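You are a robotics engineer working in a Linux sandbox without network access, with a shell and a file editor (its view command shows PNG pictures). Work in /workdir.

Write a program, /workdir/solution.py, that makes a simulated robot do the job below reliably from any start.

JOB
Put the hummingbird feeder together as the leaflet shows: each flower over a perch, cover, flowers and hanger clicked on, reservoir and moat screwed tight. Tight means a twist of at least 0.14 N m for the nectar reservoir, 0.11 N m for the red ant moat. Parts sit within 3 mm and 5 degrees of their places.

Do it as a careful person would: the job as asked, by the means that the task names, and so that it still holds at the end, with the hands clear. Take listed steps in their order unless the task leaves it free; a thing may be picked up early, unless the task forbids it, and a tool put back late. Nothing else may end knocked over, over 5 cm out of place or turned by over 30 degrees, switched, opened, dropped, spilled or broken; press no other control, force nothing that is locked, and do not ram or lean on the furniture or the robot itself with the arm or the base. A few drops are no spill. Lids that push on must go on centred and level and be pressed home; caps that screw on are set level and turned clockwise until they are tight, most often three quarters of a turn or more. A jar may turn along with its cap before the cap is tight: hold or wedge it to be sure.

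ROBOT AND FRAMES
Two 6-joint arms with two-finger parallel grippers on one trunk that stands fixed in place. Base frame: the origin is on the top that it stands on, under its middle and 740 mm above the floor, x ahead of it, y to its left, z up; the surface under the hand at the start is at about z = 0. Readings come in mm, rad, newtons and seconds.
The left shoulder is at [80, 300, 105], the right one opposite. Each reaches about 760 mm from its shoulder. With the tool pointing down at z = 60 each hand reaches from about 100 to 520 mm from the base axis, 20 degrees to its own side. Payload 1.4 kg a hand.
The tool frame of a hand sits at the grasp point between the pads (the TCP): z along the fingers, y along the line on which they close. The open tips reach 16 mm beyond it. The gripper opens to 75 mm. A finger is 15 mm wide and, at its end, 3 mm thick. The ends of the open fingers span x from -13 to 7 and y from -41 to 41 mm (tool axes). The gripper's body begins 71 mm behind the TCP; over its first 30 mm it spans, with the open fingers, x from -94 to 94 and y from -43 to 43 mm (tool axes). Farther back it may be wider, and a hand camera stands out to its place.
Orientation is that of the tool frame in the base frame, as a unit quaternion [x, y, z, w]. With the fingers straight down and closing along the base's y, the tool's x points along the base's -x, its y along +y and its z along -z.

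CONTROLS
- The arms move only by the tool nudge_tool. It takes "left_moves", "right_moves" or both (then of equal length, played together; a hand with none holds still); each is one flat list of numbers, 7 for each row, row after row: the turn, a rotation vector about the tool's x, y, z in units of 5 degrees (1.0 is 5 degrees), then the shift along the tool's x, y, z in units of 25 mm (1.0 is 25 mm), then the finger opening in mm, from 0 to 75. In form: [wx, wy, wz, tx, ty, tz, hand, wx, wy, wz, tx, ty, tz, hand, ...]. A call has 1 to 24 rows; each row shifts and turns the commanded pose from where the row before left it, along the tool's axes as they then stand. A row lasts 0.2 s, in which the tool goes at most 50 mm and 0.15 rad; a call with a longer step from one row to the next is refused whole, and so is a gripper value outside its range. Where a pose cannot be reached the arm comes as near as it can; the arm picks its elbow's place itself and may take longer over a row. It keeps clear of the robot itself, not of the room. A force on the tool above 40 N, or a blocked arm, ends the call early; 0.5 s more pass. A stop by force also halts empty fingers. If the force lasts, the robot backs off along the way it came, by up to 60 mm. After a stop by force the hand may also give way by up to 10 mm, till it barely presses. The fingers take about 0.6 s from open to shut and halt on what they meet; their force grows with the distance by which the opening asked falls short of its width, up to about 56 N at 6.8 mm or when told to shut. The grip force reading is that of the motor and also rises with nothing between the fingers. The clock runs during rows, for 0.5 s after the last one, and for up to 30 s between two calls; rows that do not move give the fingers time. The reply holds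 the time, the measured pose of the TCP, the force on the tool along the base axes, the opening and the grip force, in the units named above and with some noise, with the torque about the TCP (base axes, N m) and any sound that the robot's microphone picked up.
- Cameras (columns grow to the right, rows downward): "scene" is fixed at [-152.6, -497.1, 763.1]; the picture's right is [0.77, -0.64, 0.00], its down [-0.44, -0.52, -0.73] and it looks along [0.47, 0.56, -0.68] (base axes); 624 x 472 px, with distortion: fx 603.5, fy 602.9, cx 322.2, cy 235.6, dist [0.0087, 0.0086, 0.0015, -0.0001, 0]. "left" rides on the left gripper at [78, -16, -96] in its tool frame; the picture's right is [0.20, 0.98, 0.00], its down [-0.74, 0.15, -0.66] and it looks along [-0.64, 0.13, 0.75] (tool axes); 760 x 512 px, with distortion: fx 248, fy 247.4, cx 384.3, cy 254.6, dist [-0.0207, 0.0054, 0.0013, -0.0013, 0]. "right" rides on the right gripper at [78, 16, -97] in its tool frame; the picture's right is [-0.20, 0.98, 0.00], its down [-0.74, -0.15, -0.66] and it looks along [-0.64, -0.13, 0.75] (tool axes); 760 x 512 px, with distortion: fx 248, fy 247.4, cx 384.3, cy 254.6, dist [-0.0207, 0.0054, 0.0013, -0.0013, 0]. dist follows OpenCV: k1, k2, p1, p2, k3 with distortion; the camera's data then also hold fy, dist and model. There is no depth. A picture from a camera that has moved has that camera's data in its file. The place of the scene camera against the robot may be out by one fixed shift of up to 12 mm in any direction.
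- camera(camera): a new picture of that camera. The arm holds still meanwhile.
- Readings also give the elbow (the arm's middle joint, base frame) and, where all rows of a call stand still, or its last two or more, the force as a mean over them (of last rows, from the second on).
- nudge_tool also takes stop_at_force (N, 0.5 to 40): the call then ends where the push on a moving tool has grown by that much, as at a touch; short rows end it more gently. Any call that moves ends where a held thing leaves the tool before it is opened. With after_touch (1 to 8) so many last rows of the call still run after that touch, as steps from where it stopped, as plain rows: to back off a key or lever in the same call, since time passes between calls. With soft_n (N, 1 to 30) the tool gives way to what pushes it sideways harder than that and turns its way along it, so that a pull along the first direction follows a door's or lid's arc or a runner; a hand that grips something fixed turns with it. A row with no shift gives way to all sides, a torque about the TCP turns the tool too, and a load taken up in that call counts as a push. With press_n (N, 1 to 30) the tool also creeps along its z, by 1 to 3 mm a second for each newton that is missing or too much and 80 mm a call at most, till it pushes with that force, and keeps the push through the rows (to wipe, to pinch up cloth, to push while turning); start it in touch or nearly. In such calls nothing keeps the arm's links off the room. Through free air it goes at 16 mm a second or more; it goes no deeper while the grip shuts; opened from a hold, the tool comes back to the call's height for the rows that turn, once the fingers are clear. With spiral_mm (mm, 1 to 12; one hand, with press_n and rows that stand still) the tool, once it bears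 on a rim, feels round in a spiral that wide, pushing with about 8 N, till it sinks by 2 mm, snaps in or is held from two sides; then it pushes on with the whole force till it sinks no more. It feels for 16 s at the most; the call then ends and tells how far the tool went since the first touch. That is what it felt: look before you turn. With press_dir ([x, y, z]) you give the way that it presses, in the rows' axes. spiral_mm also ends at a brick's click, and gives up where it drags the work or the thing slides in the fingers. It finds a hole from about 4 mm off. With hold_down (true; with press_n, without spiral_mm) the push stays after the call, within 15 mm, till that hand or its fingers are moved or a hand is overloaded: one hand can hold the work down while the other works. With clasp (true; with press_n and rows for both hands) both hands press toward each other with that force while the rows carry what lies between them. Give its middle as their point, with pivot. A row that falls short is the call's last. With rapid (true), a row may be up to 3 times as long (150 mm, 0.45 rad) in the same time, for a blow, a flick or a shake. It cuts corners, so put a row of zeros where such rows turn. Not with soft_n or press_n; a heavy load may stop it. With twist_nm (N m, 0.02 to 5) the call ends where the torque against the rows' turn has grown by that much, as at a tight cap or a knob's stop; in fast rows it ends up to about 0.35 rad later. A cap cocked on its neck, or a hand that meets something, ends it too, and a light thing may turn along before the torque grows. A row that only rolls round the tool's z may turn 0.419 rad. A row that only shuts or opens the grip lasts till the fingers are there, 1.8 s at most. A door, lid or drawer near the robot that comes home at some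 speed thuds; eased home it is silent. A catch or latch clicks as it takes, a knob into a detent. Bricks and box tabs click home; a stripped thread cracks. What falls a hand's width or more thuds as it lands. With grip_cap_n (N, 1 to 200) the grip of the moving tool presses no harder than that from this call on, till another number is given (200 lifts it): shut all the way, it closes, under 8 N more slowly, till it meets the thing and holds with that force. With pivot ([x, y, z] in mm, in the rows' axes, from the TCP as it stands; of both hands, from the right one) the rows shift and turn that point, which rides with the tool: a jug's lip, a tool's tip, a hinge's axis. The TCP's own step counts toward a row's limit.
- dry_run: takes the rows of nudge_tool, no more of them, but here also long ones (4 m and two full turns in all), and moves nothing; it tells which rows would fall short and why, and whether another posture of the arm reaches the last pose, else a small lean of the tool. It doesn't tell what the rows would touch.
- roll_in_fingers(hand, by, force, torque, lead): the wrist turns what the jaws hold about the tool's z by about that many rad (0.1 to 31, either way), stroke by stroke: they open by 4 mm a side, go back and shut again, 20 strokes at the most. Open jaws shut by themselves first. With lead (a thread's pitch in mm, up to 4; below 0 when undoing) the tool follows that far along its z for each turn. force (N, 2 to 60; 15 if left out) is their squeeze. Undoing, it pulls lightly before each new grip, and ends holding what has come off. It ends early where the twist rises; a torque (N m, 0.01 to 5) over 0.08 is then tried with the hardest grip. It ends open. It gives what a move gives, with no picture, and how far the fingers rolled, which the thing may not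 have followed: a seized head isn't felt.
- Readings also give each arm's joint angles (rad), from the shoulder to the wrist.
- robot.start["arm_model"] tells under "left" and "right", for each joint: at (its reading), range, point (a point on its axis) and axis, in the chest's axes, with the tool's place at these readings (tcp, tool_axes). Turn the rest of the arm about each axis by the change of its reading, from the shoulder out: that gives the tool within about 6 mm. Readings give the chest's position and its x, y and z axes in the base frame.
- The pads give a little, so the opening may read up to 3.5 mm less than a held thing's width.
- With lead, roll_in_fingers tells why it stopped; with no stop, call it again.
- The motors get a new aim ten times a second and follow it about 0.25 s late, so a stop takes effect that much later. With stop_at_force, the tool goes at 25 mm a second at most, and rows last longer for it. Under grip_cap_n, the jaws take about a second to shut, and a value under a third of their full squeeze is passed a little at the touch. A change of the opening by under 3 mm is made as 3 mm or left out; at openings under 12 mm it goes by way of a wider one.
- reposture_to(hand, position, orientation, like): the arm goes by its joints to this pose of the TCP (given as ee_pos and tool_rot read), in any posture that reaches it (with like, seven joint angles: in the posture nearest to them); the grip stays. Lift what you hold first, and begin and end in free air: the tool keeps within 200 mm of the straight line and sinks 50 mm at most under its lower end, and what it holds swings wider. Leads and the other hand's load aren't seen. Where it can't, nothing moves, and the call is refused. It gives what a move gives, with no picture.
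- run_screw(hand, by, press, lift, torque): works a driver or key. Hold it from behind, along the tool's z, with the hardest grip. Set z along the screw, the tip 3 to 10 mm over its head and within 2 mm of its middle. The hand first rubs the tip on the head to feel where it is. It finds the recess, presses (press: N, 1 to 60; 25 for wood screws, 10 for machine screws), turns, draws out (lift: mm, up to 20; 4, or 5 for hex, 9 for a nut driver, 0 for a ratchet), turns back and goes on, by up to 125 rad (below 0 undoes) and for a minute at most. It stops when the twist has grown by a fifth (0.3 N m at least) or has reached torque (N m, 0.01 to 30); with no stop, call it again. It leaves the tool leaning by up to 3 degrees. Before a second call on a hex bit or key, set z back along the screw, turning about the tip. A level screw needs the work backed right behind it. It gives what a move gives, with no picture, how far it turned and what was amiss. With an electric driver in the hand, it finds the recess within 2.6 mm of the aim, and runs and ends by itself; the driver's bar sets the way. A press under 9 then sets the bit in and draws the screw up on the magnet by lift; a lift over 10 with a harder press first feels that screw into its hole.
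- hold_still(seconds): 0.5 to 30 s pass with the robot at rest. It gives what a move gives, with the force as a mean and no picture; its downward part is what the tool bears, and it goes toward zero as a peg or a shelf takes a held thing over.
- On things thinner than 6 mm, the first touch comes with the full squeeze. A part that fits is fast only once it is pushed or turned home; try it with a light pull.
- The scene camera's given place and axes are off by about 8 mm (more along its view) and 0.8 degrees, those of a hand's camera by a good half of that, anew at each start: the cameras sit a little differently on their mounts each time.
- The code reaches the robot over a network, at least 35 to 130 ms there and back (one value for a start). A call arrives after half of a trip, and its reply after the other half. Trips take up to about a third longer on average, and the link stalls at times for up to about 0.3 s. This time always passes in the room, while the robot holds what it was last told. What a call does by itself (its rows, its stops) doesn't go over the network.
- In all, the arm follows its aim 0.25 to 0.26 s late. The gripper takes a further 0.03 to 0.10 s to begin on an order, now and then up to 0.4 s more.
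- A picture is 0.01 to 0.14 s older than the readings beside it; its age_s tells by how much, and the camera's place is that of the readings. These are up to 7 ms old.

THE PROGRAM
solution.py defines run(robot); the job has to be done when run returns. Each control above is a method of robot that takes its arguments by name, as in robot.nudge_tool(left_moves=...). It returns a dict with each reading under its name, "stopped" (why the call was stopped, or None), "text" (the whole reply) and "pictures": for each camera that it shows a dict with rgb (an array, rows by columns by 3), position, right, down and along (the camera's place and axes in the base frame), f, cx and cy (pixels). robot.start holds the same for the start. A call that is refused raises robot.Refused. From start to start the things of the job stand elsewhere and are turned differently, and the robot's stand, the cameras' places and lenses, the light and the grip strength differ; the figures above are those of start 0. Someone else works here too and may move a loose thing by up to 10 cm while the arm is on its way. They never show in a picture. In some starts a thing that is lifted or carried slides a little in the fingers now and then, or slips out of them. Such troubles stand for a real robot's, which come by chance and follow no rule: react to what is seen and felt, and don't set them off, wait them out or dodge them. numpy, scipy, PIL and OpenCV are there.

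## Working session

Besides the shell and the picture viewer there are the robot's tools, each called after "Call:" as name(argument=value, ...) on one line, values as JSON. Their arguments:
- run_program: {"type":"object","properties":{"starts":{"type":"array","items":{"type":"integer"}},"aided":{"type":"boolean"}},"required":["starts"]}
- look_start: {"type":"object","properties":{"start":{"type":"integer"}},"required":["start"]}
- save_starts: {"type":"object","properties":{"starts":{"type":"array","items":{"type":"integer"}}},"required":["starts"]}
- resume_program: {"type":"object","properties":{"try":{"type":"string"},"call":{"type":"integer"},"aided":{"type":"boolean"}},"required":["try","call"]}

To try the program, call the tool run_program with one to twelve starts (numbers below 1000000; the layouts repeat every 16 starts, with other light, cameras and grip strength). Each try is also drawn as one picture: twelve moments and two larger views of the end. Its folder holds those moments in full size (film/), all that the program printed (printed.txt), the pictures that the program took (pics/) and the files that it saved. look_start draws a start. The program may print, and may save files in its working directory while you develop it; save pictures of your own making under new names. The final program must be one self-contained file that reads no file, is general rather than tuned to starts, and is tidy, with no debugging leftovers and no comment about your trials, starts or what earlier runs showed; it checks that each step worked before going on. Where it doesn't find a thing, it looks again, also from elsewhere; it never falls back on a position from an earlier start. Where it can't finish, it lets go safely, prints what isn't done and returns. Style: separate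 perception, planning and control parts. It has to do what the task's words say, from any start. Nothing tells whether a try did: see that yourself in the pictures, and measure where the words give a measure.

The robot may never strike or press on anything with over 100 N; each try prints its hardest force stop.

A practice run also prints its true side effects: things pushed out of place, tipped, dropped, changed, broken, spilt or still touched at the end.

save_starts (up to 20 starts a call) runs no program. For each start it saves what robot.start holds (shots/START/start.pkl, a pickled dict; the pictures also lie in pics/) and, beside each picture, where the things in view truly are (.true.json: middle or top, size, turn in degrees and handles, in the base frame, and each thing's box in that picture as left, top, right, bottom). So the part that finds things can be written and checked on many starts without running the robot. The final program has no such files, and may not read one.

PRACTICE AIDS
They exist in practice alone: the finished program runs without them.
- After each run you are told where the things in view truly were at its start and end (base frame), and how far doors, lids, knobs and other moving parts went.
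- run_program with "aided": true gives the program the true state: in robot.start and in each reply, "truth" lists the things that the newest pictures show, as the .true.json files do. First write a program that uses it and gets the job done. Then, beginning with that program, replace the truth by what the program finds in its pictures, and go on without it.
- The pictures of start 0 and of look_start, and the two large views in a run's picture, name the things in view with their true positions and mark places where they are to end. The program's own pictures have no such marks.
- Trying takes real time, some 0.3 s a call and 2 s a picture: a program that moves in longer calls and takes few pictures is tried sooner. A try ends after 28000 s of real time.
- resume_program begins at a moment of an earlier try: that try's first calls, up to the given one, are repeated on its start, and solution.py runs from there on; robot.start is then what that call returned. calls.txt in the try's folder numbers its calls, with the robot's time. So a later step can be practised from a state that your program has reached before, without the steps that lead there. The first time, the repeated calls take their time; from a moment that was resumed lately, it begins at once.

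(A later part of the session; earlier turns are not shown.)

```bash
cd /workdir; cat src/70_control.py; cat src/20_shapes.py
```

```text
# ======================================================================================
# Control
# ======================================================================================

ROW_TIME, MOST_ROWS = 0.2, 24
ROW_UNITS = np.array([5 * DEG] * 3 + [25] * 3)
FRICTION = np.array([0.07, 0.14, 0.16, 0.37, 0.38, 0.35]) * DEG   # how far each joint stops short of its aim
DEADBAND = np.array([0.015, 0.015, 0.02, 0.08, 0.08, 0.08]) * DEG
STIFFNESS = np.array([350, 350, 350, 11, 11, 11])                # of the motors, in N m a radian
TOUCH = 5                                                        # an upward push beyond what friction feigns, in N
STRETCHED = 65 * DEG                                             # with a straighter elbow, yielding moves stray
SNAP, POP = "snap", "pop"                                        # the sounds of a part clicking on and coming off


class Setback(Exception):
    """Something didn't go as planned. The job goes on from what the cameras then show."""


def timed(path, speeds):
    """Runs of joint angles, one for each row of a call, that go along a path no faster than the speeds."""
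    tools = forward(path)
    shifts, turns = np.diff(tools[:, :3, 3], axis=0), np.diff(tools[:, :3, :3], axis=0).reshape(-1, 9)
    lengths = np.maximum(norm(shifts), 265 * norm(turns)) + 1e-6
    stations, legs = np.r_[0, np.cumsum(lengths)], np.diff(path, axis=0) * JOINT_REACH + 1e-9
    limits = np.r_[15, speeds[1:-1] * np.cos(angle_between(legs[:-1], legs[1:])).clip(0.3), 15]
    speeds = np.sqrt(limits ** 2 + 2 * 300 * abs(stations[:, None] - stations)).min(1)
    times = np.r_[0, np.cumsum(2 * lengths / (speeds[:-1] + speeds[1:]))]
    count = int(times[-1] / ROW_TIME) + 1
    if count > MOST_ROWS - 3:
        half = np.clip(np.searchsorted(times, times[-1] / 2), 1, len(path) - 2)
        return timed(path[:half + 1], limits[:half + 1]) + timed(path[half:], limits[half:])
    rows = np.array([np.interp(np.linspace(0, times[-1], count + 1), times, angles) for angles in path.T]).T
    rows[1:-1, 3:] += 0.75 * np.gradient(rows, axis=0)[1:-1, 3:]  # the wrist lags behind the other joints
    return [rows[1:]]


class Rig:
    """The robot, with the world's models kept in step with its replies."""

    def __init__(self, robot):
        self.robot, self.world, self.reply = robot, World(robot.start), robot.start
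        self.sounds = set()  # heard and not yet dealt with
        self.arms = {side: Arm(self, side) for side in SIDES}

    def nudge(self, side, rows, **options):
        try:
            self.reply = self.robot.nudge_tool(**{side + "_moves": np.ravel(rows).tolist()}, **options)
        except self.robot.Refused as reason:
            raise Setback(f"a move was refused: {reason}") from None
        self.sounds |= {sound for sound in (SNAP, POP) if sound in (self.reply.get("heard") or "")}
        for name, model in self.world.arms.items():
            model.move_to(read_joints(name, self.reply))
            model.width = self.reply[name + "_grip_width"]
        return self.reply["stopped"]

    def look(self, camera):
        self.world.observe(Picture(camera, self.robot.camera(camera=camera)["pictures"][camera]))


class Arm:
    """Drives one arm. Its poses and joint angles are true ones; the arm's model turns them into motor angles."""

    def __init__(self, rig, side):
        self.rig, self.world, self.side, self.model = rig, rig.world, side, rig.world.arms[side]
        self.aim = self.model.motors  # the motor angles that it was last told
        self.opening = 75
        self.force = 0                # with which it bears down

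    @property
    def tool(self):
        return self.model.world

    @property
    def held(self):
        return next((body for body in self.world.bodies if body.parent is self.model), None)

    @property
    def load(self):
        """The upward push on the tool."""
        return self.rig.reply.get(self.side + "_mean force", self.rig.reply[self.side + "_wrist_force"])[Z]

    def solve(self, tools):
        q = backward(inverse(self.model.base.world) @ tools)
        if not ((q > JOINT_LOW - 4 * DEG) & (q < JOINT_HIGH + 4 * DEG)).all():
            raise Setback(f"the {self.side} arm can't reach that far")
        return q

    # Rows

    def play(self, aims, yielding=False, **options):
        """Leads the commanded pose through these motor angles, and lets the arm come to rest.

        A yielding move gives way to a hard push from the side, and also ends nearer to its aim.
        """
        aims = np.clip(aims, JOINT_LOW + 0.002, JOINT_HIGH - 0.002)
        if yielding and aims[:, ELBOW].min() > STRETCHED:
            options["soft_n"] = 30
        tools, twists = forward(np.r_[[self.aim], aims]), []
        for start, end in zip(tools, tools[1:]):
            twist = to_twist(inverse(start) @ end)
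            count = int(max(norm(twist[:3]) / 0.147, norm(twist[3:]) / 48)) + 1
            poses = [between(start, end, share) for share in np.linspace(0, 1, count + 1)]
            twists += [to_twist(inverse(a) @ b) for a, b in zip(poses, poses[1:])]
        rows = np.c_[np.r_[twists, np.zeros((2, 6))] / ROW_UNITS, np.full(len(twists) + 2, self.opening)]
        for first in range(0, len(rows), MOST_ROWS):
            stopped = self.rig.nudge(self.side, rows[first:first + MOST_ROWS], **options)
            if stopped:
                self.aim, self.force = self.model.motors, 0
                self.check_hold()
                raise Setback(stopped)
        self.aim = aims[-1]
        self.check_hold()

    def check_hold(self):
        body = self.held
        if body and self.model.width < body.grip.width - 6:
            self.world.forget(body)
            raise Setback(f"the {body.kind.name} slipped out of the fingers")

    def despite_friction(self, path):
        """The aims that bring the joints through these angles."""
        aims, aim, reached = [], self.aim, self.model.motors
        for angles in path:
            motors = self.model.motors_for(angles)
            moving = abs(motors - reached) > DEADBAND
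            aim = np.where(moving, motors + FRICTION * np.sign(motors - reached), aim)
            reached = np.where(moving, motors, reached)
            aims.append(aim)
        return np.array(aims)

    def rebase(self):
        """In free air, the aim can only be as far from the readings as friction lets it be."""
        self.aim = self.model.motors + np.clip(self.aim - self.model.motors, -FRICTION, FRICTION)

    # Moves in free air

    def steer(self, path, **options):
        """Goes through these joint angles. A joint that has moved then trails its aim by all its friction."""
        before, aims = self.model.motors, self.despite_friction(path)
        lag = FRICTION * np.sign(aims[-1] - self.model.motors_for(path[-1]))
        self.play(aims, **options)
        if self.load < TOUCH:
            self.rebase()
            self.aim = np.where(abs(self.model.motors - before) > 3 * DEADBAND, self.model.motors + lag, self.aim)
        if not alike(self.tool, self.model.base.world @ forward(path[-1]), 18, 8 * DEG):
            raise Setback(f"the {self.side} arm fell short")

    def follow(self, path, speeds, **options):
        for run in timed(path, np.broadcast_to(speeds, len(path))):
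            self.steer(run, **options)

    def travel(self, goal):
        """Goes to joint angles by a path that keeps clear of everything. Tells whether there is one."""
        opening = self.model.width if self.held else self.opening
        found = find_path(Room(self.world, self.side), goal, opening, self.world.random)
        if found:
            self.follow(found[0], np.clip(6 * found[1], 25, 220))
        return bool(found)

    def travel_to(self, tool):
        if not any(self.travel(self.solve(tool)) for _ in range(4)):  # each search draws other waypoints
            raise Setback(f"the {self.side} arm has no clear path")

    def glide(self, tool, speed=45):
        """Goes to a pose in a straight line."""
        start = self.tool
        twist = to_twist(inverse(start) @ tool)
        shares = np.linspace(0, 1, int(max(100 * norm(twist[:3]), norm(twist[3:])) / 3) + 3)
        self.follow(self.solve(np.array([between(start, tool, share) for share in shares])), speed, yielding=True)

    def swing(self, tool, angle, centre):
        """Comes to a pose through an angle round the vertical through a point."""
        self.follow(self.solve(turned(tool, np.linspace(-angle, 0, int(abs(angle) / (3 * DEG)) + 3), centre)), 200)

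    def pinpoint(self, tool, point, height=0):
        """Joint angles that bring a point of the tool frame to a height over its place in a pose.

        Wrist joints stick, so those that are about right stay as they are, and the stiff joints make up for it.
        """
        q, angles = self.solve(tool), self.model.angles
        q[3:] = np.where(abs(q - angles)[3:] < 0.45 * DEG, angles[3:], q[3:])
        for _ in range(3):
            frames = self.model.base.world @ link_frames(q)
            reached, twists = apply(frames[6], point), joint_twists(frames)[:, :3]
            lever = twists[3:] + np.cross(twists[:3].T, reached).T
            miss = apply(tool, point) + height * UP - reached
            q[:3] += lever.T @ np.linalg.solve(lever @ lever.T + 100 * np.eye(3), miss)
        return q

    def hover(self, tool, point, height=0):
        """Brings a point of the tool frame to a height over its place in a near pose."""
        start, goal = self.model.angles, self.pinpoint(tool, point, height)
        self.steer(np.linspace(start, goal, int(norm(forward(goal)[:3, 3] - forward(start)[:3, 3]) / 5) + 2)[1:],
                   yielding=True)

    def settle(self, tool, point, tolerance):
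        for _ in range(2):
            if norm(apply(tool, point) - apply(self.tool, point)) > tolerance:
                self.hover(tool, point)

    def withdraw(self, distance=45):
        self.glide(way_out(Room(self.world, self.side), self.tool, self.opening, distance))

    # The fingers

    def close(self, grip):
        """Shuts the fingers, which have to meet the part."""
        self.opening = 0
        self.play([self.aim], grip_cap_n=grip.force)
        if not -5 < self.model.width - grip.width < 4:
            self.world.fallen.add(grip.kind)
            raise Setback(f"the fingers missed the {grip.kind.name}")

    def open(self, opening):
        self.opening, self.force = opening, 0
        self.play([self.aim])
        self.rebase()

    # Moves in touch

    def lean(self, q):
        """Lets the arm come to near joint angles, or as near as what it touches allows."""
        goal, self.force = self.despite_friction([q])[0], 0
        self.play(np.linspace(self.aim, goal, 3)[1:], yielding=True)

    def ease(self, tool):
        self.lean(self.solve(tool))

    def lower(self, tool):
        """Goes down to a pose and a little beyond, until it bears. Returns how high above the pose that is."""
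        height, beyond = self.tool[Z, 3] - tool[Z, 3], 1.8 + self.give
        for asked in np.linspace(height, -beyond, max(int((height + beyond) / 4.5), 0) + 2)[1:]:
            self.ease(raised(tool, asked))
            height = self.tool[Z, 3] - tool[Z, 3]
            if height > asked + 1.7 + 0.7 * self.give:
                break
        return height

    def insert(self, tool, point, depth):
        """Lowers a point of the tool frame through its place in a pose and on by a depth, until it bears.

        Returns how much of the depth is left.
        """
        idle = max(self.load, 0)
        for height in (5, 3, 1.5):
            self.hover(tool, point, height)
            if self.load > idle + TOUCH:
                return depth + height
        self.lean(self.pinpoint(tool, point, -2.3 - self.give))
        sunk = (apply(tool, point) - apply(self.tool, point))[Z]
        return depth - sunk if sunk < 0.8 else self.lower(raised(tool, -depth))

    def seek(self):
        """Feels round for the seat under the part in the hand, with a light push straight down."""
        self.ease(raised(self.tool, 2))
        self.rig.nudge(self.side, [[0] * 6 + [self.opening]] * 2, press_n=6, spiral_mm=4,
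                       press_dir=(-forward(self.aim)[Z, :3]).tolist())
        self.force = max(self.load, 0)
        self.aim = self.model.motors + self.torques(self.model.angles) * self.force / STIFFNESS
        self.check_hold()

    @property
    def give(self):
        """By how many millimetres the motors yield for each newton that pushes the tool up."""
        return 1000 * (self.torques(self.model.angles) ** 2 / STIFFNESS).sum()

    def torques(self, angles, point=(0, 0, 0)):
        """The joint torques for each newton with which a point of the tool frame is pushed down."""
        frames = self.model.base.world @ link_frames(angles)
        return joint_torques(frames, apply(frames[6], point), -UP)

    def loaded_tool(self, point):
        """Where the tool is, given that the joints bend under the push."""
        angles = self.model.angles
        bends = self.model.compliance * self.torques(angles, point) * self.force
        return self.model.base.world @ forward(angles - bends)

    def bear(self, force, attitude, point, turn=0.0, lead=0.0):
        """Pushes straight down at a point of the tool frame, with the tool turned like a given pose.

        With a turn, the tool also goes round the vertical through the point and follows a thread down.
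        """
        contact = apply(self.loaded_tool(point), point)
        start = shift(contact - apply(attitude, point)) @ attitude
        angles = np.linspace(0, turn, int(abs(turn) / (4.5 * DEG)) + 2)[1:]
        aims = [self.model.motors_for(q) + (self.model.compliance + 1 / STIFFNESS) * self.torques(q, point) * force
                for q in self.solve(raised(turned(start, angles, contact), angles * lead / (2 * np.pi)))]
        self.play(aims if turn else np.linspace(self.aim, aims[0], 5)[[1, 2, 3, 4, 4]])
        self.force = force

    @property
    def twist(self):
        """The torque about the vertical on the tool."""
        return abs(self.rig.reply[self.side + "_wrist_torque"][Z])
# ======================================================================================
# Models: the parts and the other things on the table
# ======================================================================================

QUARTER = np.pi / 2
PEG_RADIUS, SPIGOT_RADIUS = 84.0, 48.8


@dataclass(frozen=True, eq=False)
class Kind:
    """A kind of thing. Its z axis points up in the finished feeder, from its foot."""
    name: str
    count: int
    shape: Shape
    colours: tuple  # from the foot up, changing at the heights in `bands`
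    period: float   # the turn about z that leaves it looking the same; 0 if it is round
    tilts: tuple    # turns about x at which it rests on a table, the usual one first
    bands: tuple = ()
    toppled: tuple = ()  # further tilts at which it may come to lie after a fall

    def colour_at(self, points):
        return np.array(self.colours)[np.searchsorted(self.bands, points[:, Z])]

    @lru_cache(maxsize=None)
    def rests(self, fallen=False):
        """Its poses on the table, with its middle over the origin."""
        poses = [spin(tilt * DEG, X) @ shift(-self.shape.middle) for tilt in self.tilts + self.toppled * fallen]
        return [raised(pose, -apply(pose, self.shape.vertices)[:, Z].min()) for pose in poses]

    def period_at(self, rest):
        """The turn about the vertical that leaves it looking the same in that resting pose."""
        return self.period if abs(rest[Z, Z]) > 0.999 else 2 * np.pi


def fourfold(*pieces):
    return [placed(spin(k * QUARTER), piece) for k in range(4) for piece in pieces]


def basin_shape():
    return Shape([lathe([(67.5, 0), (67.6, 25.5), (64, 25.5), (63.8, 4)], 64), lathe([(5, 4), (5, 19.2)], 16)]
                 + fourfold(box((65, 92.5), (-8.7, 8.7), (0, 3.5)),
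                            box((PEG_RADIUS - 3.4, PEG_RADIUS + 3.4), (-3.4, 3.4), (3.5, 20.2))))


def baffle_shape():
    return Shape([lathe([(38.2, 0), (38.2, 1.7), (11, 1.7), (11, 17.3), (5.3, 17.3), (5.3, 1)], 40)])


def cover_shape():
    spigot = lathe([(3.7, 10.6), (3.7, 20.4), (3, 21.6), (1.7, 21.6), (1.7, 21.7)], 12)
    return Shape([lathe([(70.7, 0), (71.4, 10.6), (18.9, 10.6), (18.9, 28.7), (14.2, 28.7), (14.2, 1)], 64)]
                 + fourfold(placed(shift([SPIGOT_RADIUS]), spigot)))


def perch_shape():
    wall = circle(24)
    hole = 3.7 * wall / abs(wall).max(1)[:, None]
    bar = lathe([(1.4, -21.4), (2.45, -20.3), (2.8, -18.8), (2.8, 18.8), (2.45, 20.3), (1.4, 21.4)], 12)
    return Shape([loft([level(7.95 * wall, 0), level(7.95 * wall, 19), level(hole, 19), level(hole, 1)]),
                  placed(raised(spin(QUARTER, Y), 3.6), lathe([(3, 6), (3, 31.7)], 12)),
                  placed(shift([31.7, 0, 3.1]) @ spin(QUARTER, X), bar)], grain=1)


def flower_shape():
    return Shape([lathe([(8.9, 0), (8.9, 14.3), (13.45, 14.3), (13.65, 21.8), (3.8, 21.8), (3.8, 21.9)], 24)], grain=1)


def reservoir_shape():
    return Shape([lathe([(13.85, 0), (13.85, 17), (18, 17.5), (18.2, 21.5), (28.85, 45.9), (28.85, 121.2),
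                         (24.5, 127.7), (18.8, 132.9), (18.8, 134.5), (3.5, 134.7), (3.5, 147.9)], 32)])


def moat_shape():
    return Shape([lathe([(24.5, 0), (24.6, 26.1), (21.4, 26.1), (21.4, 4.4), (9.2, 4.4), (9.2, 28), (3.85, 28),
                         (3.85, 39.1)], 32)])


def hanger_shape():
    arc = np.linspace(-0.72, 3.57, 18)
    hook = np.vstack([[0, 19], [0, 25.7], [0.8, 28.5], np.c_[13.9 * np.cos(arc), 45.9 + 13.9 * np.sin(arc)]])
    return Shape([lathe([(14.6, 0), (14.6, 2.9), (8.55, 2.9), (8.55, 18.2), (6.75, 19.9)], 24), wire(hook, 2.25)],
                 grain=1)


def leaflet_shape():
    return Shape([placed(spin(LEAFLET_LEAN, Y), box((0, 3), (-210, 210), (1.5, LEAFLET_LENGTH))),
                  box((4, 193), (-210, 210), (0, 2))], grain=6)


LEAFLET_LEAN, LEAFLET_LENGTH = 30 * DEG, 306
RED, PINK, YELLOW, GREEN, WHITE, BLACK, TAN, CREAM = range(8)

BASIN = Kind("basin", 1, basin_shape(), (RED,), QUARTER, (0,))
BAFFLE = Kind("baffle", 1, baffle_shape(), (WHITE,), 0, (0,))
COVER = Kind("cover", 1, cover_shape(), (RED,), QUARTER, (0,))
PERCH = Kind("perch", 4, perch_shape(), (GREEN,), 2 * np.pi, (0,))
FLOWER = Kind("flower", 4, flower_shape(), (YELLOW,), 0, (0,), toppled=(71, 180))
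RESERVOIR = Kind("reservoir", 1, reservoir_shape(), (RED, PINK, RED), 0, (90,), bands=(18.5, 132.5))
MOAT = Kind("moat", 1, moat_shape(), (RED,), 0, (0,))
HANGER = Kind("hanger", 1, hanger_shape(), (BLACK,), 2 * np.pi, (101, -101))
BLOCK = Kind("drying block", 1, Shape([box((-40, 40), (-40, 40), (0, 6.9)),
                                       lathe([(30, 6.9), (30, 26), (14.8, 26), (14.8, 6.9)], 32)]),
             (TAN,), QUARTER, (0,))
LEAFLET = Kind("leaflet", 1, leaflet_shape(), (CREAM,), 2 * np.pi, (0,))

PARTS = (BASIN, BAFFLE, COVER, PERCH, FLOWER, RESERVOIR, MOAT, HANGER)
SMALL_THINGS = PARTS + (BLOCK,)
```

```bash
cd /workdir; cat src/55_world.py
```

```text
# ======================================================================================
# Perception: the world as the cameras show it
# ======================================================================================

ON_TABLE = np.array([0.004, 0.004, 0, 0, 0, 0.15])
GLIDE = np.array([0, 0, 0.1, 4, 4, 0])
SLIDE = np.array([0.03, 0.08, 0.03, 3, 0.5, 3])


class Body(Placement):
    """A thing on the table, in a hand, or fitted on the basin."""

    def __init__(self, belief, kind):
        super().__init__(belief, np.eye(4), np.zeros((6, 6)))
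        self.kind = kind
        self.confirmed = False       # a hand camera has matched its outline
        self.turn_known = kind is not COVER
        self.seen = False            # its outline matched in the newest picture
        self.absent = False          # its colour was not where it should have shown in the newest picture
        self.unsettled = False       # let go on the feeder and not yet measured there
        self.fast = False            # clicked on, pushed home or screwed tight
        self.grip = None             # with which it was last taken
        self.attempts = 0            # to put it on, since then
        self.presses = 0             # how often it was pressed since then

    @property
    def middle(self):
        return apply(self.world, self.kind.shape.middle)

    @property
    def root(self):
        return self.parent.root if isinstance(self.parent, Body) and not self.unsettled else self

    def pivot(self, pose=None):
        """The frame about which it would slide: the tool's in a hand, else upright at its middle."""
        if isinstance(self.parent, ArmModel):
            return self.parent.world
        return shift(apply(self.world if pose is None else pose, self.kind.shape.middle))

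    def anchor(self, parent, pose, deviations):
        """Puts it afresh at a pose in the world, riding on a parent from now on."""
        self.parent, self.pose = parent, rigid(inverse(parent.world) @ pose if parent else pose)
        self.belief.loosen(self.span, spread_about(pose, self.pivot(), deviations), keep=0)

    def constrain(self, pose, deviations):
        """Takes in that it has a certain pose on its parent, which may move the parent as well."""
        def measure():
            rows = np.zeros((6, len(self.belief.cov)))
            rows[:, self.span] = np.diag(1 / deviations)
            return rows, to_twist(inverse(self.pose) @ pose) / deviations
        self.belief.fuse(measure)

    def play(self):
        """Covariance of what may have happened to it unnoticed."""
        if self.unsettled:
            return spread_about(self.world, self.pivot(), [0.05, 0.05, 0.05, 1.5, 1.5, 2])
        return spread_about(self.world, self.pivot(), SLIDE if self.parent else GLIDE)


class Floor:
    """The stretch of table that is known to have no wall on it, and where it is still worth searching."""

    def __init__(self, spheres):
        self.corners = np.zeros((0, 2))
        self.extend(spheres[:, :2], spheres[:, 3])
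        places = lattice(np.arange(-60, 841, 40), np.arange(-1000, 1001, 40), [10])
        self.places = places[within_reach(places, 780)]
        self.interest = np.where(within_reach(self.places, 560), 1, 0.4)

    def extend(self, centres, radii):
        points = centres[:, None, :2] + np.multiply.outer(np.broadcast_to(radii, len(centres)), circle(8))
        hull = ConvexHull(np.r_[self.corners, points.reshape(-1, 2)])
        self.corners, self.sides = hull.points[hull.vertices], hull.equations

    def beyond(self, points):
        return (points[..., :2] @ self.sides[:, :2].T + self.sides[:, 2]).max(-1)

    def searched(self, view):
        shown = view.unhidden(self.places[None], view.free_depths([]))[0]
        self.interest *= 1 - 0.85 * shown * ramp(-norm(self.places - view.eye), -560, -360)

    def suspect(self, place):
        self.interest += 5 * np.exp(-0.5 * (norm(self.places[:, :2] - place[:2]) / 80) ** 2)


class World:
    """Keeps track of the arms and of all things, picture by picture."""

    def __init__(self, start):
        self.belief, self.bodies, self.random = Belief(), [], np.random.default_rng(0)
        self.arms = {side: ArmModel(self.belief, side, start) for side in SIDES}
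        self.floor = Floor(np.vstack([POLE_SPHERES[:2]] + [arm.spheres(fingers=True) for arm in self.arms.values()]))
        self.sizes = {kind: Size(self.belief, kind) for kind in (LEAFLET, *SMALL_THINGS)}
        self.feeder = None   # the basin, once it stands at the work spot
        self.decoys = []     # things that were sighted but didn't bear a close look
        self.fallen = set()  # the kinds of which one was lost or missed, and may have toppled
        self.hands = {side: Placement(self.belief, np.eye(4), np.zeros((6, 6)), arm) for side, arm in self.arms.items()}
        pictures = {name: Picture(name, start["pictures"][name]) for name in ("scene", *SIDES)}
        self.cameras = {"scene": Placement(self.belief, pictures["scene"].stated_pose,
                                           variances([0.9 * DEG] * 3, [10, 10, 14]))}
        self.finger_fits = dict.fromkeys(SIDES, 0)
        for side, arm in self.arms.items():
            mount = inverse(nominal_base(side) @ forward(arm.motors)) @ pictures[side].stated_pose
            self.cameras[side] = Placement(self.belief, mount, variances([0.5 * DEG] * 3, [3, 3.5, 6]), arm)
        for name, picture in pictures.items():
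            self.observe(picture)

    def of_kind(self, kind):
        return [body for body in self.bodies if body.kind is kind]

    def missing(self):
        return [kind for kind in (LEAFLET, *SMALL_THINGS)
                if sum(body.confirmed for body in self.of_kind(kind)) < kind.count]

    def carried_by(self, parent):
        """The things that ride on an arm or on a thing, directly or not."""
        riders = [body for body in self.bodies if body.parent is parent]
        return riders + [rider for body in riders for rider in self.carried_by(body)]

    def is_covered(self):
        """Whether the cover sits on the basin and hides what is in it."""
        return any(isinstance(cover.parent, Body) for cover in self.of_kind(COVER))

    def forget(self, body):
        self.bodies.remove(body)
        if body.confirmed:
            self.floor.suspect(body.middle)
            self.fallen.add(body.kind)

    def dismiss(self, body):
        self.forget(body)
        self.decoys.append(body)

    def reconsider(self, kind):
        """Gives the dismissed sightings of a kind another chance."""
        for body in [body for body in self.decoys if body.kind is kind]:
            self.decoys.remove(body)
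            self.floor.suspect(body.middle)

    def jolt_feeder(self):
        """Expects that the feeder may have slid under a hand."""
        self.belief.loosen(self.feeder.span, self.feeder.play() / 2)

    def uncertainty(self, body, other):
        """Deviation of a body's middle relative to another placement, in its worst direction."""
        rows = (adjoint(shift(-body.kind.shape.middle)) @ body.seen_from(other)[1])[3:]
        return np.sqrt(np.linalg.eigvalsh(rows @ self.belief.cov @ rows.T)[-1])

    def view(self, picture, evidence=None):
        """The view of a picture. Its solids are the bodies, then fingers, palms and base plates."""
        solids = [(body.kind.shape, body.world) for body in self.bodies]
        solids += [(hand_shapes(side, round(max(arm.width, 1), 1))[piece], arm.world)
                   for piece in (0, 1) for side, arm in self.arms.items()]
        solids += [(PLATE, arm.base.world) for arm in self.arms.values()]
        spheres = [POLE_SPHERES] + [arm.spheres() for side, arm in self.arms.items() if side != picture.camera]
        if picture.camera in SIDES:
            spheres.append(self.arms[picture.camera].spheres()[:UPPER_SPHERES])
        view = View(picture, self.cameras[picture.camera].world, solids, np.vstack(spheres) + [0, 0, 0, 3], evidence)
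        view.bodies, view.kinds = list(self.bodies), [body.kind for body in self.bodies] + [None] * 6
        return view

    def observe(self, picture):
        """Takes in a picture: corrects the arm and the things, and looks for what isn't where it was."""
        side, view = picture.camera, self.view(picture)
        if side in SIDES and self.finger_fits[side] < 4 and self.arms[side].width > 60:
            self.fit_fingers(view)
            view = self.view(picture, view.evidence)
        camera = self.cameras[side].jacobian()[:3]
        if side not in SIDES or np.trace(camera @ self.belief.cov @ camera.T) > (1.6 * DEG) ** 2:
            self.register(view)
            view = self.view(picture, view.evidence)
        doubted = self.follow(view)
        if doubted or self.missing():
            self.discover(self.view(picture, view.evidence), doubted)
        if side in SIDES:
            self.floor.searched(view)
        for body in self.bodies:
            if body.seen and body.confirmed and not body.parent:
                self.floor.extend(apply(body.world, body.kind.shape.vertices), 0 if body.kind is LEAFLET else 35)

    # Measurements

    def apparent(self, thing, camera):
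        """The pose in a camera's frame at which a thing's model looks as the thing does, and its jacobian."""
        pose, jacobian = thing.seen_from(camera)
        if isinstance(thing, Body):
            size, sight = self.sizes[thing.kind], apply(pose, thing.kind.shape.middle)
            jacobian[3:, size.span.start] = -sight @ pose[:3, :3]
            pose = shift(-size.excess * sight) @ pose
        return pose, jacobian

    def outline_measure(self, camera, members, fit):
        def measure():
            poses, jacobians = zip(*[self.apparent(member, camera) for member in members])
            twists = np.concatenate([to_twist(inverse(pose) @ fitted) for pose, fitted in zip(poses, fit.poses)])
            return fit.rows @ np.vstack(jacobians), fit.rows @ twists + fit.offsets
        return measure

    def bearing_measure(self, view, body, sighting, looseness=1.0):
        """The direction in which a body's middle was sighted."""
        camera, middle = self.cameras[view.picture.camera], body.kind.shape.middle
        sighted = apply(view.from_world, sighting.middle)
        across = np.linalg.svd(sighted[None])[2][1:]
        noise = looseness * (1.5 + 0.06 * body.kind.shape.radius + norm(sighted) / view.picture.focal[0])

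        def measure():
            pose, jacobian = body.seen_from(camera)
            rows = across @ pose[:3, :3] @ (adjoint(shift(-middle)) @ jacobian)[3:]
            return rows / noise, -across @ apply(pose, middle) / noise
        return measure

    def fuse(self, measures):
        if measures:
            self.belief.fuse(lambda: map(np.concatenate, zip(*[measure() for measure in measures])))

    def fit_fingers(self, view):
        """The fingers' outline tells how the camera sits on the hand."""
        side = view.picture.camera
        camera, hand, index = self.cameras[side], self.hands[side], len(view.bodies) + list(SIDES).index(side)
        jacobian = hand.seen_from(camera)[1]
        solids = list(view.solids)
        for reach in (14, 8) if not self.finger_fits[side] else (4,):
            fit = fit_outlines(view, solids, view.kinds, [index], 9 * jacobian @ self.belief.cov @ jacobian.T, reach)
            solids[index], solids[index + 2] = (solids[index][0], fit.poses[0]), (solids[index + 2][0], fit.poses[0])
        if fit.support[0] > SUPPORTED:
            self.finger_fits[side] += 1
            self.fuse([self.outline_measure(camera, [hand], fit)])

    def register(self, view):
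        """Finds the camera's place roughly, by pairing sightings with the things known so far."""
        loose = [body for body in view.bodies if not body.parent and not self.carried_by(body)]
        ignored = [view.bodies.index(body) for body in loose if body.kind is not LEAFLET]
        sightings = [sighting for sighting in distinct(find_things(view, {body.kind for body in loose} - {LEAFLET},
                                                                   ignored)) if sighting.score > 0.6][:16]
        if self.of_kind(LEAFLET):
            sightings = [found for found in [find_leaflet(view, ignored)] if found.score > 1.5] + sightings
        options = [(number, body) for number, sighting in enumerate(sightings) for body in loose
                   if (body.kind is sighting.kind or {body.kind, sighting.kind} == {BASIN, COVER})
                   and norm(body.middle - sighting.middle) < 60 + 0.25 * norm(sighting.middle - view.eye)]
        if not options:
            return
        measures = [self.bearing_measure(view, body, sightings[number], 1.5) for number, body in options]
        rows, misfit = map(np.concatenate, zip(*[measure() for measure in measures]))
        cov = rows @ self.belief.cov @ rows.T + np.eye(len(rows))

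        def cost(chosen):
            picked = (2 * np.array(chosen, int)[:, None] + [0, 1]).ravel()
            return surprise(cov[np.ix_(picked, picked)], misfit[picked]) - sum(
                7 if options[k][1].kind is sightings[options[k][0]].kind else 5 for k in chosen)
        beam = [()]
        for number in range(len(sightings)):
            beam += [chosen + (k,) for chosen in beam for k, (other, body) in enumerate(options)
                     if other == number and all(options[taken][1] is not body for taken in chosen)]
            beam = sorted(beam, key=cost)[:25]
        self.fuse([measures[k] for k in beam[0]])

    # Following known things

    def size_in(self, view, thing):
        """A thing's radius in pixels."""
        return thing.kind.shape.radius * view.picture.focal[0] / norm(thing.middle - view.eye)

    def fit_group(self, view, root, members, motion=np.eye(4), play=1, reach=4):
        """Fits a thing and what sits on it, starting from their expected poses moved by a motion."""
        camera = self.cameras[view.picture.camera]
        jacobian = np.vstack([self.apparent(member, camera)[1] for member in members])
        prior = jacobian @ self.belief.cov @ jacobian.T
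        turned_by = np.sqrt(np.trace(prior[3:6, 3:6])) * view.picture.focal[0] / norm(root.middle - view.eye)
        prior = 4 * prior + play * jacobian[:, root.span] @ root.play() @ jacobian[:, root.span].T
        solids = [(shape, view.from_world @ motion @ view.camera @ pose if body and body.root is root else pose)
                  for (shape, pose), body in zip(view.solids, view.bodies + [None] * 6)]
        reach = min(max(round(2 * turned_by), reach), np.clip(self.size_in(view, root) // 2, 4, 12))
        return fit_outlines(view, solids, view.kinds, [view.bodies.index(member) for member in members], prior, reach)

    def refit_group(self, view, root, members):
        """Fits a thing near its expected pose. The farther it is taken to have moved, the better it has to fit."""
        fit = self.fit_group(view, root, members, play=not isinstance(root.parent, ArmModel))
        for reach in (4, 9) if isinstance(root.parent, ArmModel) else (9,):
            if fit.overall < 0.85:
                wider = self.fit_group(view, root, members, reach=reach)
                fit = wider if wider.overall > max(fit.overall + 0.08, CONVINCING) else fit
        return fit

    def search_group(self, view, root, members):
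        """Looks farther round for a thing in a hand or for the feeder. Returns a motion and a fit."""
        held = isinstance(root.parent, ArmModel)
        free_depths = view.free_depths([index for index, body in enumerate(view.bodies) if body.root is root])
        spreads = [3 * SLIDE, 8 * SLIDE] if held else [np.array([0.1, 0.1, 0.2, 4, 4, 7])] if root.unsettled else [
            3 * GLIDE, 14 * GLIDE]
        for spread in spreads:
            motion = colour_search(view, [(member.kind, member.world) for member in members], root.pivot(), spread,
                                   free_depths, self.random)
            fit = self.fit_group(view, root, members, motion)
            if fit.overall > CONVINCING:
                return motion, fit
        return None, None

    def follow(self, view):
        """Measures the things that should show. Returns those that don't seem to be in their places."""
        camera, near = self.cameras[view.picture.camera], view.picture.camera in SIDES
        groups, doubted = {}, []
        for index, body in enumerate(view.bodies):
            body.seen = False
            if body.kind is BAFFLE and self.is_covered():
                continue
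            pixels, share = view.presence(index, body.kind)
            size = self.size_in(view, body)
            body.absent = pixels > max(60, 0.4 * size ** 2) and share < 0.3 and body.kind is not LEAFLET
            if near and size > 9 and pixels > max(80, 0.25 * size ** 2):
                groups.setdefault(body.root, []).append(body)
            elif body.absent and not body.parent:
                doubted.append(body)
        measures = {}
        for root, members in groups.items():
            fit = self.refit_group(view, root, members)
            if fit.overall < CONVINCING or any(member.absent for member in members):
                if root.parent or self.carried_by(root):
                    motion, found = self.search_group(view, root, members)
                    if found and found.overall > fit.overall + 0.1:
                        fit = found
                        root.pose = root.pose @ inverse(root.world) @ motion @ root.world
                        self.belief.loosen(root.span, 4 * root.play())
                elif root.kind is not LEAFLET:
                    doubted.append(root)
                    continue
            for member, support in zip(members, fit.support):
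                member.seen = support > SUPPORTED
                member.absent &= not member.seen
            if fit.rows.any():
                measures[root] = self.outline_measure(camera, members, fit)
        if measures:
            self.explain(measures, self.arms[view.picture.camera])
            self.fuse(list(measures.values()))
        for body in view.bodies:
            if body.seen and not body.confirmed:
                doubted.append(body)
            if body.seen and body.kind is COVER and not self.carried_by(body):
                self.index_cover(view, body)
        return doubted

    def explain(self, measures, arm):
        """Loosens the things that must have moved, or the arm if it must have given way."""
        rows, misfit = map(np.concatenate, zip(*[measure() for measure in measures.values()]))
        cov = rows @ self.belief.cov @ rows.T + np.eye(len(rows))
        causes = [(root.span, root.play()) for root in measures] + [(arm.slop_span, variances(6 * arm.SLOP))]
        while causes:
            widened = [cov + rows[:, span] @ play @ rows[:, span].T for span, play in causes]
            best = np.argmin([surprise(option, misfit) for option in widened])
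            if surprise(widened[best], misfit) + 3 > surprise(cov, misfit):
                break
            cov = widened[best]
            self.belief.loosen(*causes.pop(best))

    def index_cover(self, view, cover):
        """The cover's outline is round; its spigots tell how it is turned."""
        turn = cover_turn(self.view(view.picture, view.evidence), cover.world)
        if turn is not None and (not cover.turn_known or abs(turn) > 2.5 * DEG):
            cover.pose, cover.turn_known = cover.pose @ spin(turn), True
            self.belief.loosen(cover.span, variances([0, 0, 3 * DEG, 0, 0, 0]))
            fit = self.fit_group(self.view(view.picture, view.evidence), cover.root, [cover], play=0)
            self.fuse([self.outline_measure(self.cameras[view.picture.camera], [cover], fit)])

    # Finding things anew

    def check_sighting(self, view, sighting, ignored):
        """Fits a sighted thing to the edges."""
        kept = [index for index in range(len(view.solids)) if index not in ignored]
        solids = [view.solids[index] for index in kept] + [(sighting.kind.shape, view.from_world @ sighting.pose)]
        camera = adjoint(inverse(solids[-1][1])) @ self.cameras[view.picture.camera].jacobian()
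        prior = camera @ self.belief.cov @ camera.T + spread_about(sighting.pose, shift(sighting.middle),
                                                                   GLIDE + 3 * ON_TABLE)
        return fit_outlines(view, solids, [view.kinds[index] for index in kept] + [sighting.kind], [len(kept)], prior,
                            np.clip(self.size_in(view, sighting) // 5, 3, 10))

    def nudge_sighting(self, view, sighting, ignored):
        """Shadows bias a sighting, so poses round it may fit the edges better."""
        for spread in np.tile([0.2, 1, 1], 4):
            if not 0.25 < sighting.fit.support[0] < 0.8:
                break
            fitted = view.camera @ sighting.fit.poses[0]
            turn, x, y = self.random.normal(size=3) * spread * [0.15, 4, 4]
            middle = apply(fitted, sighting.kind.shape.middle)[:2] + [x, y]
            pose = (shift(middle) @ spin(turn + heading(fitted @ inverse(sighting.pose))) @ shift(-sighting.middle[:2])
                    @ sighting.pose)
            fit = self.check_sighting(view, replace(sighting, pose=pose), ignored)
            if fit.support[0] > sighting.fit.support[0]:
                sighting.pose, sighting.fit = pose, fit

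    def discover(self, view, doubted):
        """Looks for missing and doubted things among the colours that nothing known accounts for."""
        camera, near = self.cameras[view.picture.camera], view.picture.camera in SIDES
        open_cases = [body for body in view.bodies if (body in doubted or not body.confirmed)
                      and body.kind is not LEAFLET and not self.carried_by(body)]
        ignored = [view.bodies.index(body) for body in open_cases]
        if not self.of_kind(LEAFLET):
            sighting = find_leaflet(view, ignored)
            if sighting.score > 1.8:
                self.bodies.append(Body(self.belief, LEAFLET))
                self.bodies[-1].anchor(None, sighting.pose, ON_TABLE + [0, 0, 0.06, 80, 80, 0])
                self.fuse([self.bearing_measure(view, self.bodies[-1], sighting, 0.5)])
                view = self.view(view.picture, view.evidence)
        for leaflet in self.of_kind(LEAFLET):
            leaflet.confirmed |= leaflet.seen
        settled = [body for body in view.bodies if body not in open_cases]
        kinds = {body.kind for body in doubted} | set(self.missing())
        kinds |= {BASIN, COVER} if kinds & {BASIN, COVER} else set()
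        sightings = [sighting for sighting in find_things(view, kinds - {LEAFLET}, ignored, self.fallen)
                     if sighting.score > 0.55
                     and not any(same_place(sighting, body) for body in settled if not body.parent and body.seen)][:32]
        large = [sighting for sighting in sightings if self.size_in(view, sighting) > (9 if near else 16)]
        for sighting in large:
            sighting.fit = self.check_sighting(view, sighting, ignored)
        for sighting in sorted(large, key=lambda sighting: -sighting.rating)[:3 * near]:
            self.nudge_sighting(view, sighting, ignored)
        for sighting in large:
            sighting.score = sighting.rating
        for sighting in distinct(sorted(sightings, key=lambda sighting: -sighting.score)):
            sure = (near and sighting.fit is not None and sighting.fit.support[0] > 0.72 and sighting.score > 0.7
                    and norm(sighting.middle - view.eye) < (480 if sighting.kind is HANGER else 700))
            decoy = any(body.kind is sighting.kind and norm(body.middle - sighting.middle) < 40 for body in self.decoys)
            if sighting.score < (0.8 if decoy else 0.66) or decoy and not sure:
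                continue
            body = self.identify(sighting, open_cases, doubted, sure)
            if body is None:
                continue
            if body in open_cases:
                open_cases.remove(body)
            if body.seen and norm(body.middle - sighting.middle) < 6 and not body.confirmed:
                body.confirmed = sure
            elif sure:
                body.anchor(None, sighting.pose, ON_TABLE + [0, 0, 0.3, 60, 60, 0])
                body.confirmed, body.seen, body.absent, body.turn_known = True, True, False, body.kind is not COVER
                self.fuse([self.outline_measure(camera, [body], sighting.fit)])
            elif body.absent or norm(body.middle - sighting.middle) > 8 + 2 * self.uncertainty(body, camera):
                body.anchor(None, sighting.pose, ON_TABLE + [0, 0, 0.2, 80, 80, 0])
                body.confirmed, body.absent, body.turn_known = False, False, body.kind is not COVER
                self.fuse([self.bearing_measure(view, body, sighting)])
        for body in open_cases:
            complete = body.kind not in self.missing()
            displaced = any(other.seen and not other.parent and same_place(body, other) for other in self.bodies
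                            if other not in open_cases)
            if body.absent or (not body.confirmed and (complete or displaced)):
                self.forget(body)

    def identify(self, sighting, open_cases, doubted, sure):
        """The known thing that a sighting most likely is, or a new one if one of its kind is missing."""
        def distance(body):
            return norm(body.middle - sighting.middle)
        rivals = sorted((body for body in open_cases if body.kind is sighting.kind), key=distance)
        for body in rivals:
            if distance(body) < (140 if body in doubted and body.confirmed and (sure or body.absent) else 35):
                return body
        if sighting.kind not in self.missing() or len(rivals) > sighting.kind.count + 1 and not sure:
            return None
        self.bodies.append(Body(self.belief, sighting.kind))
        self.bodies[-1].absent = True
        return self.bodies[-1]
```

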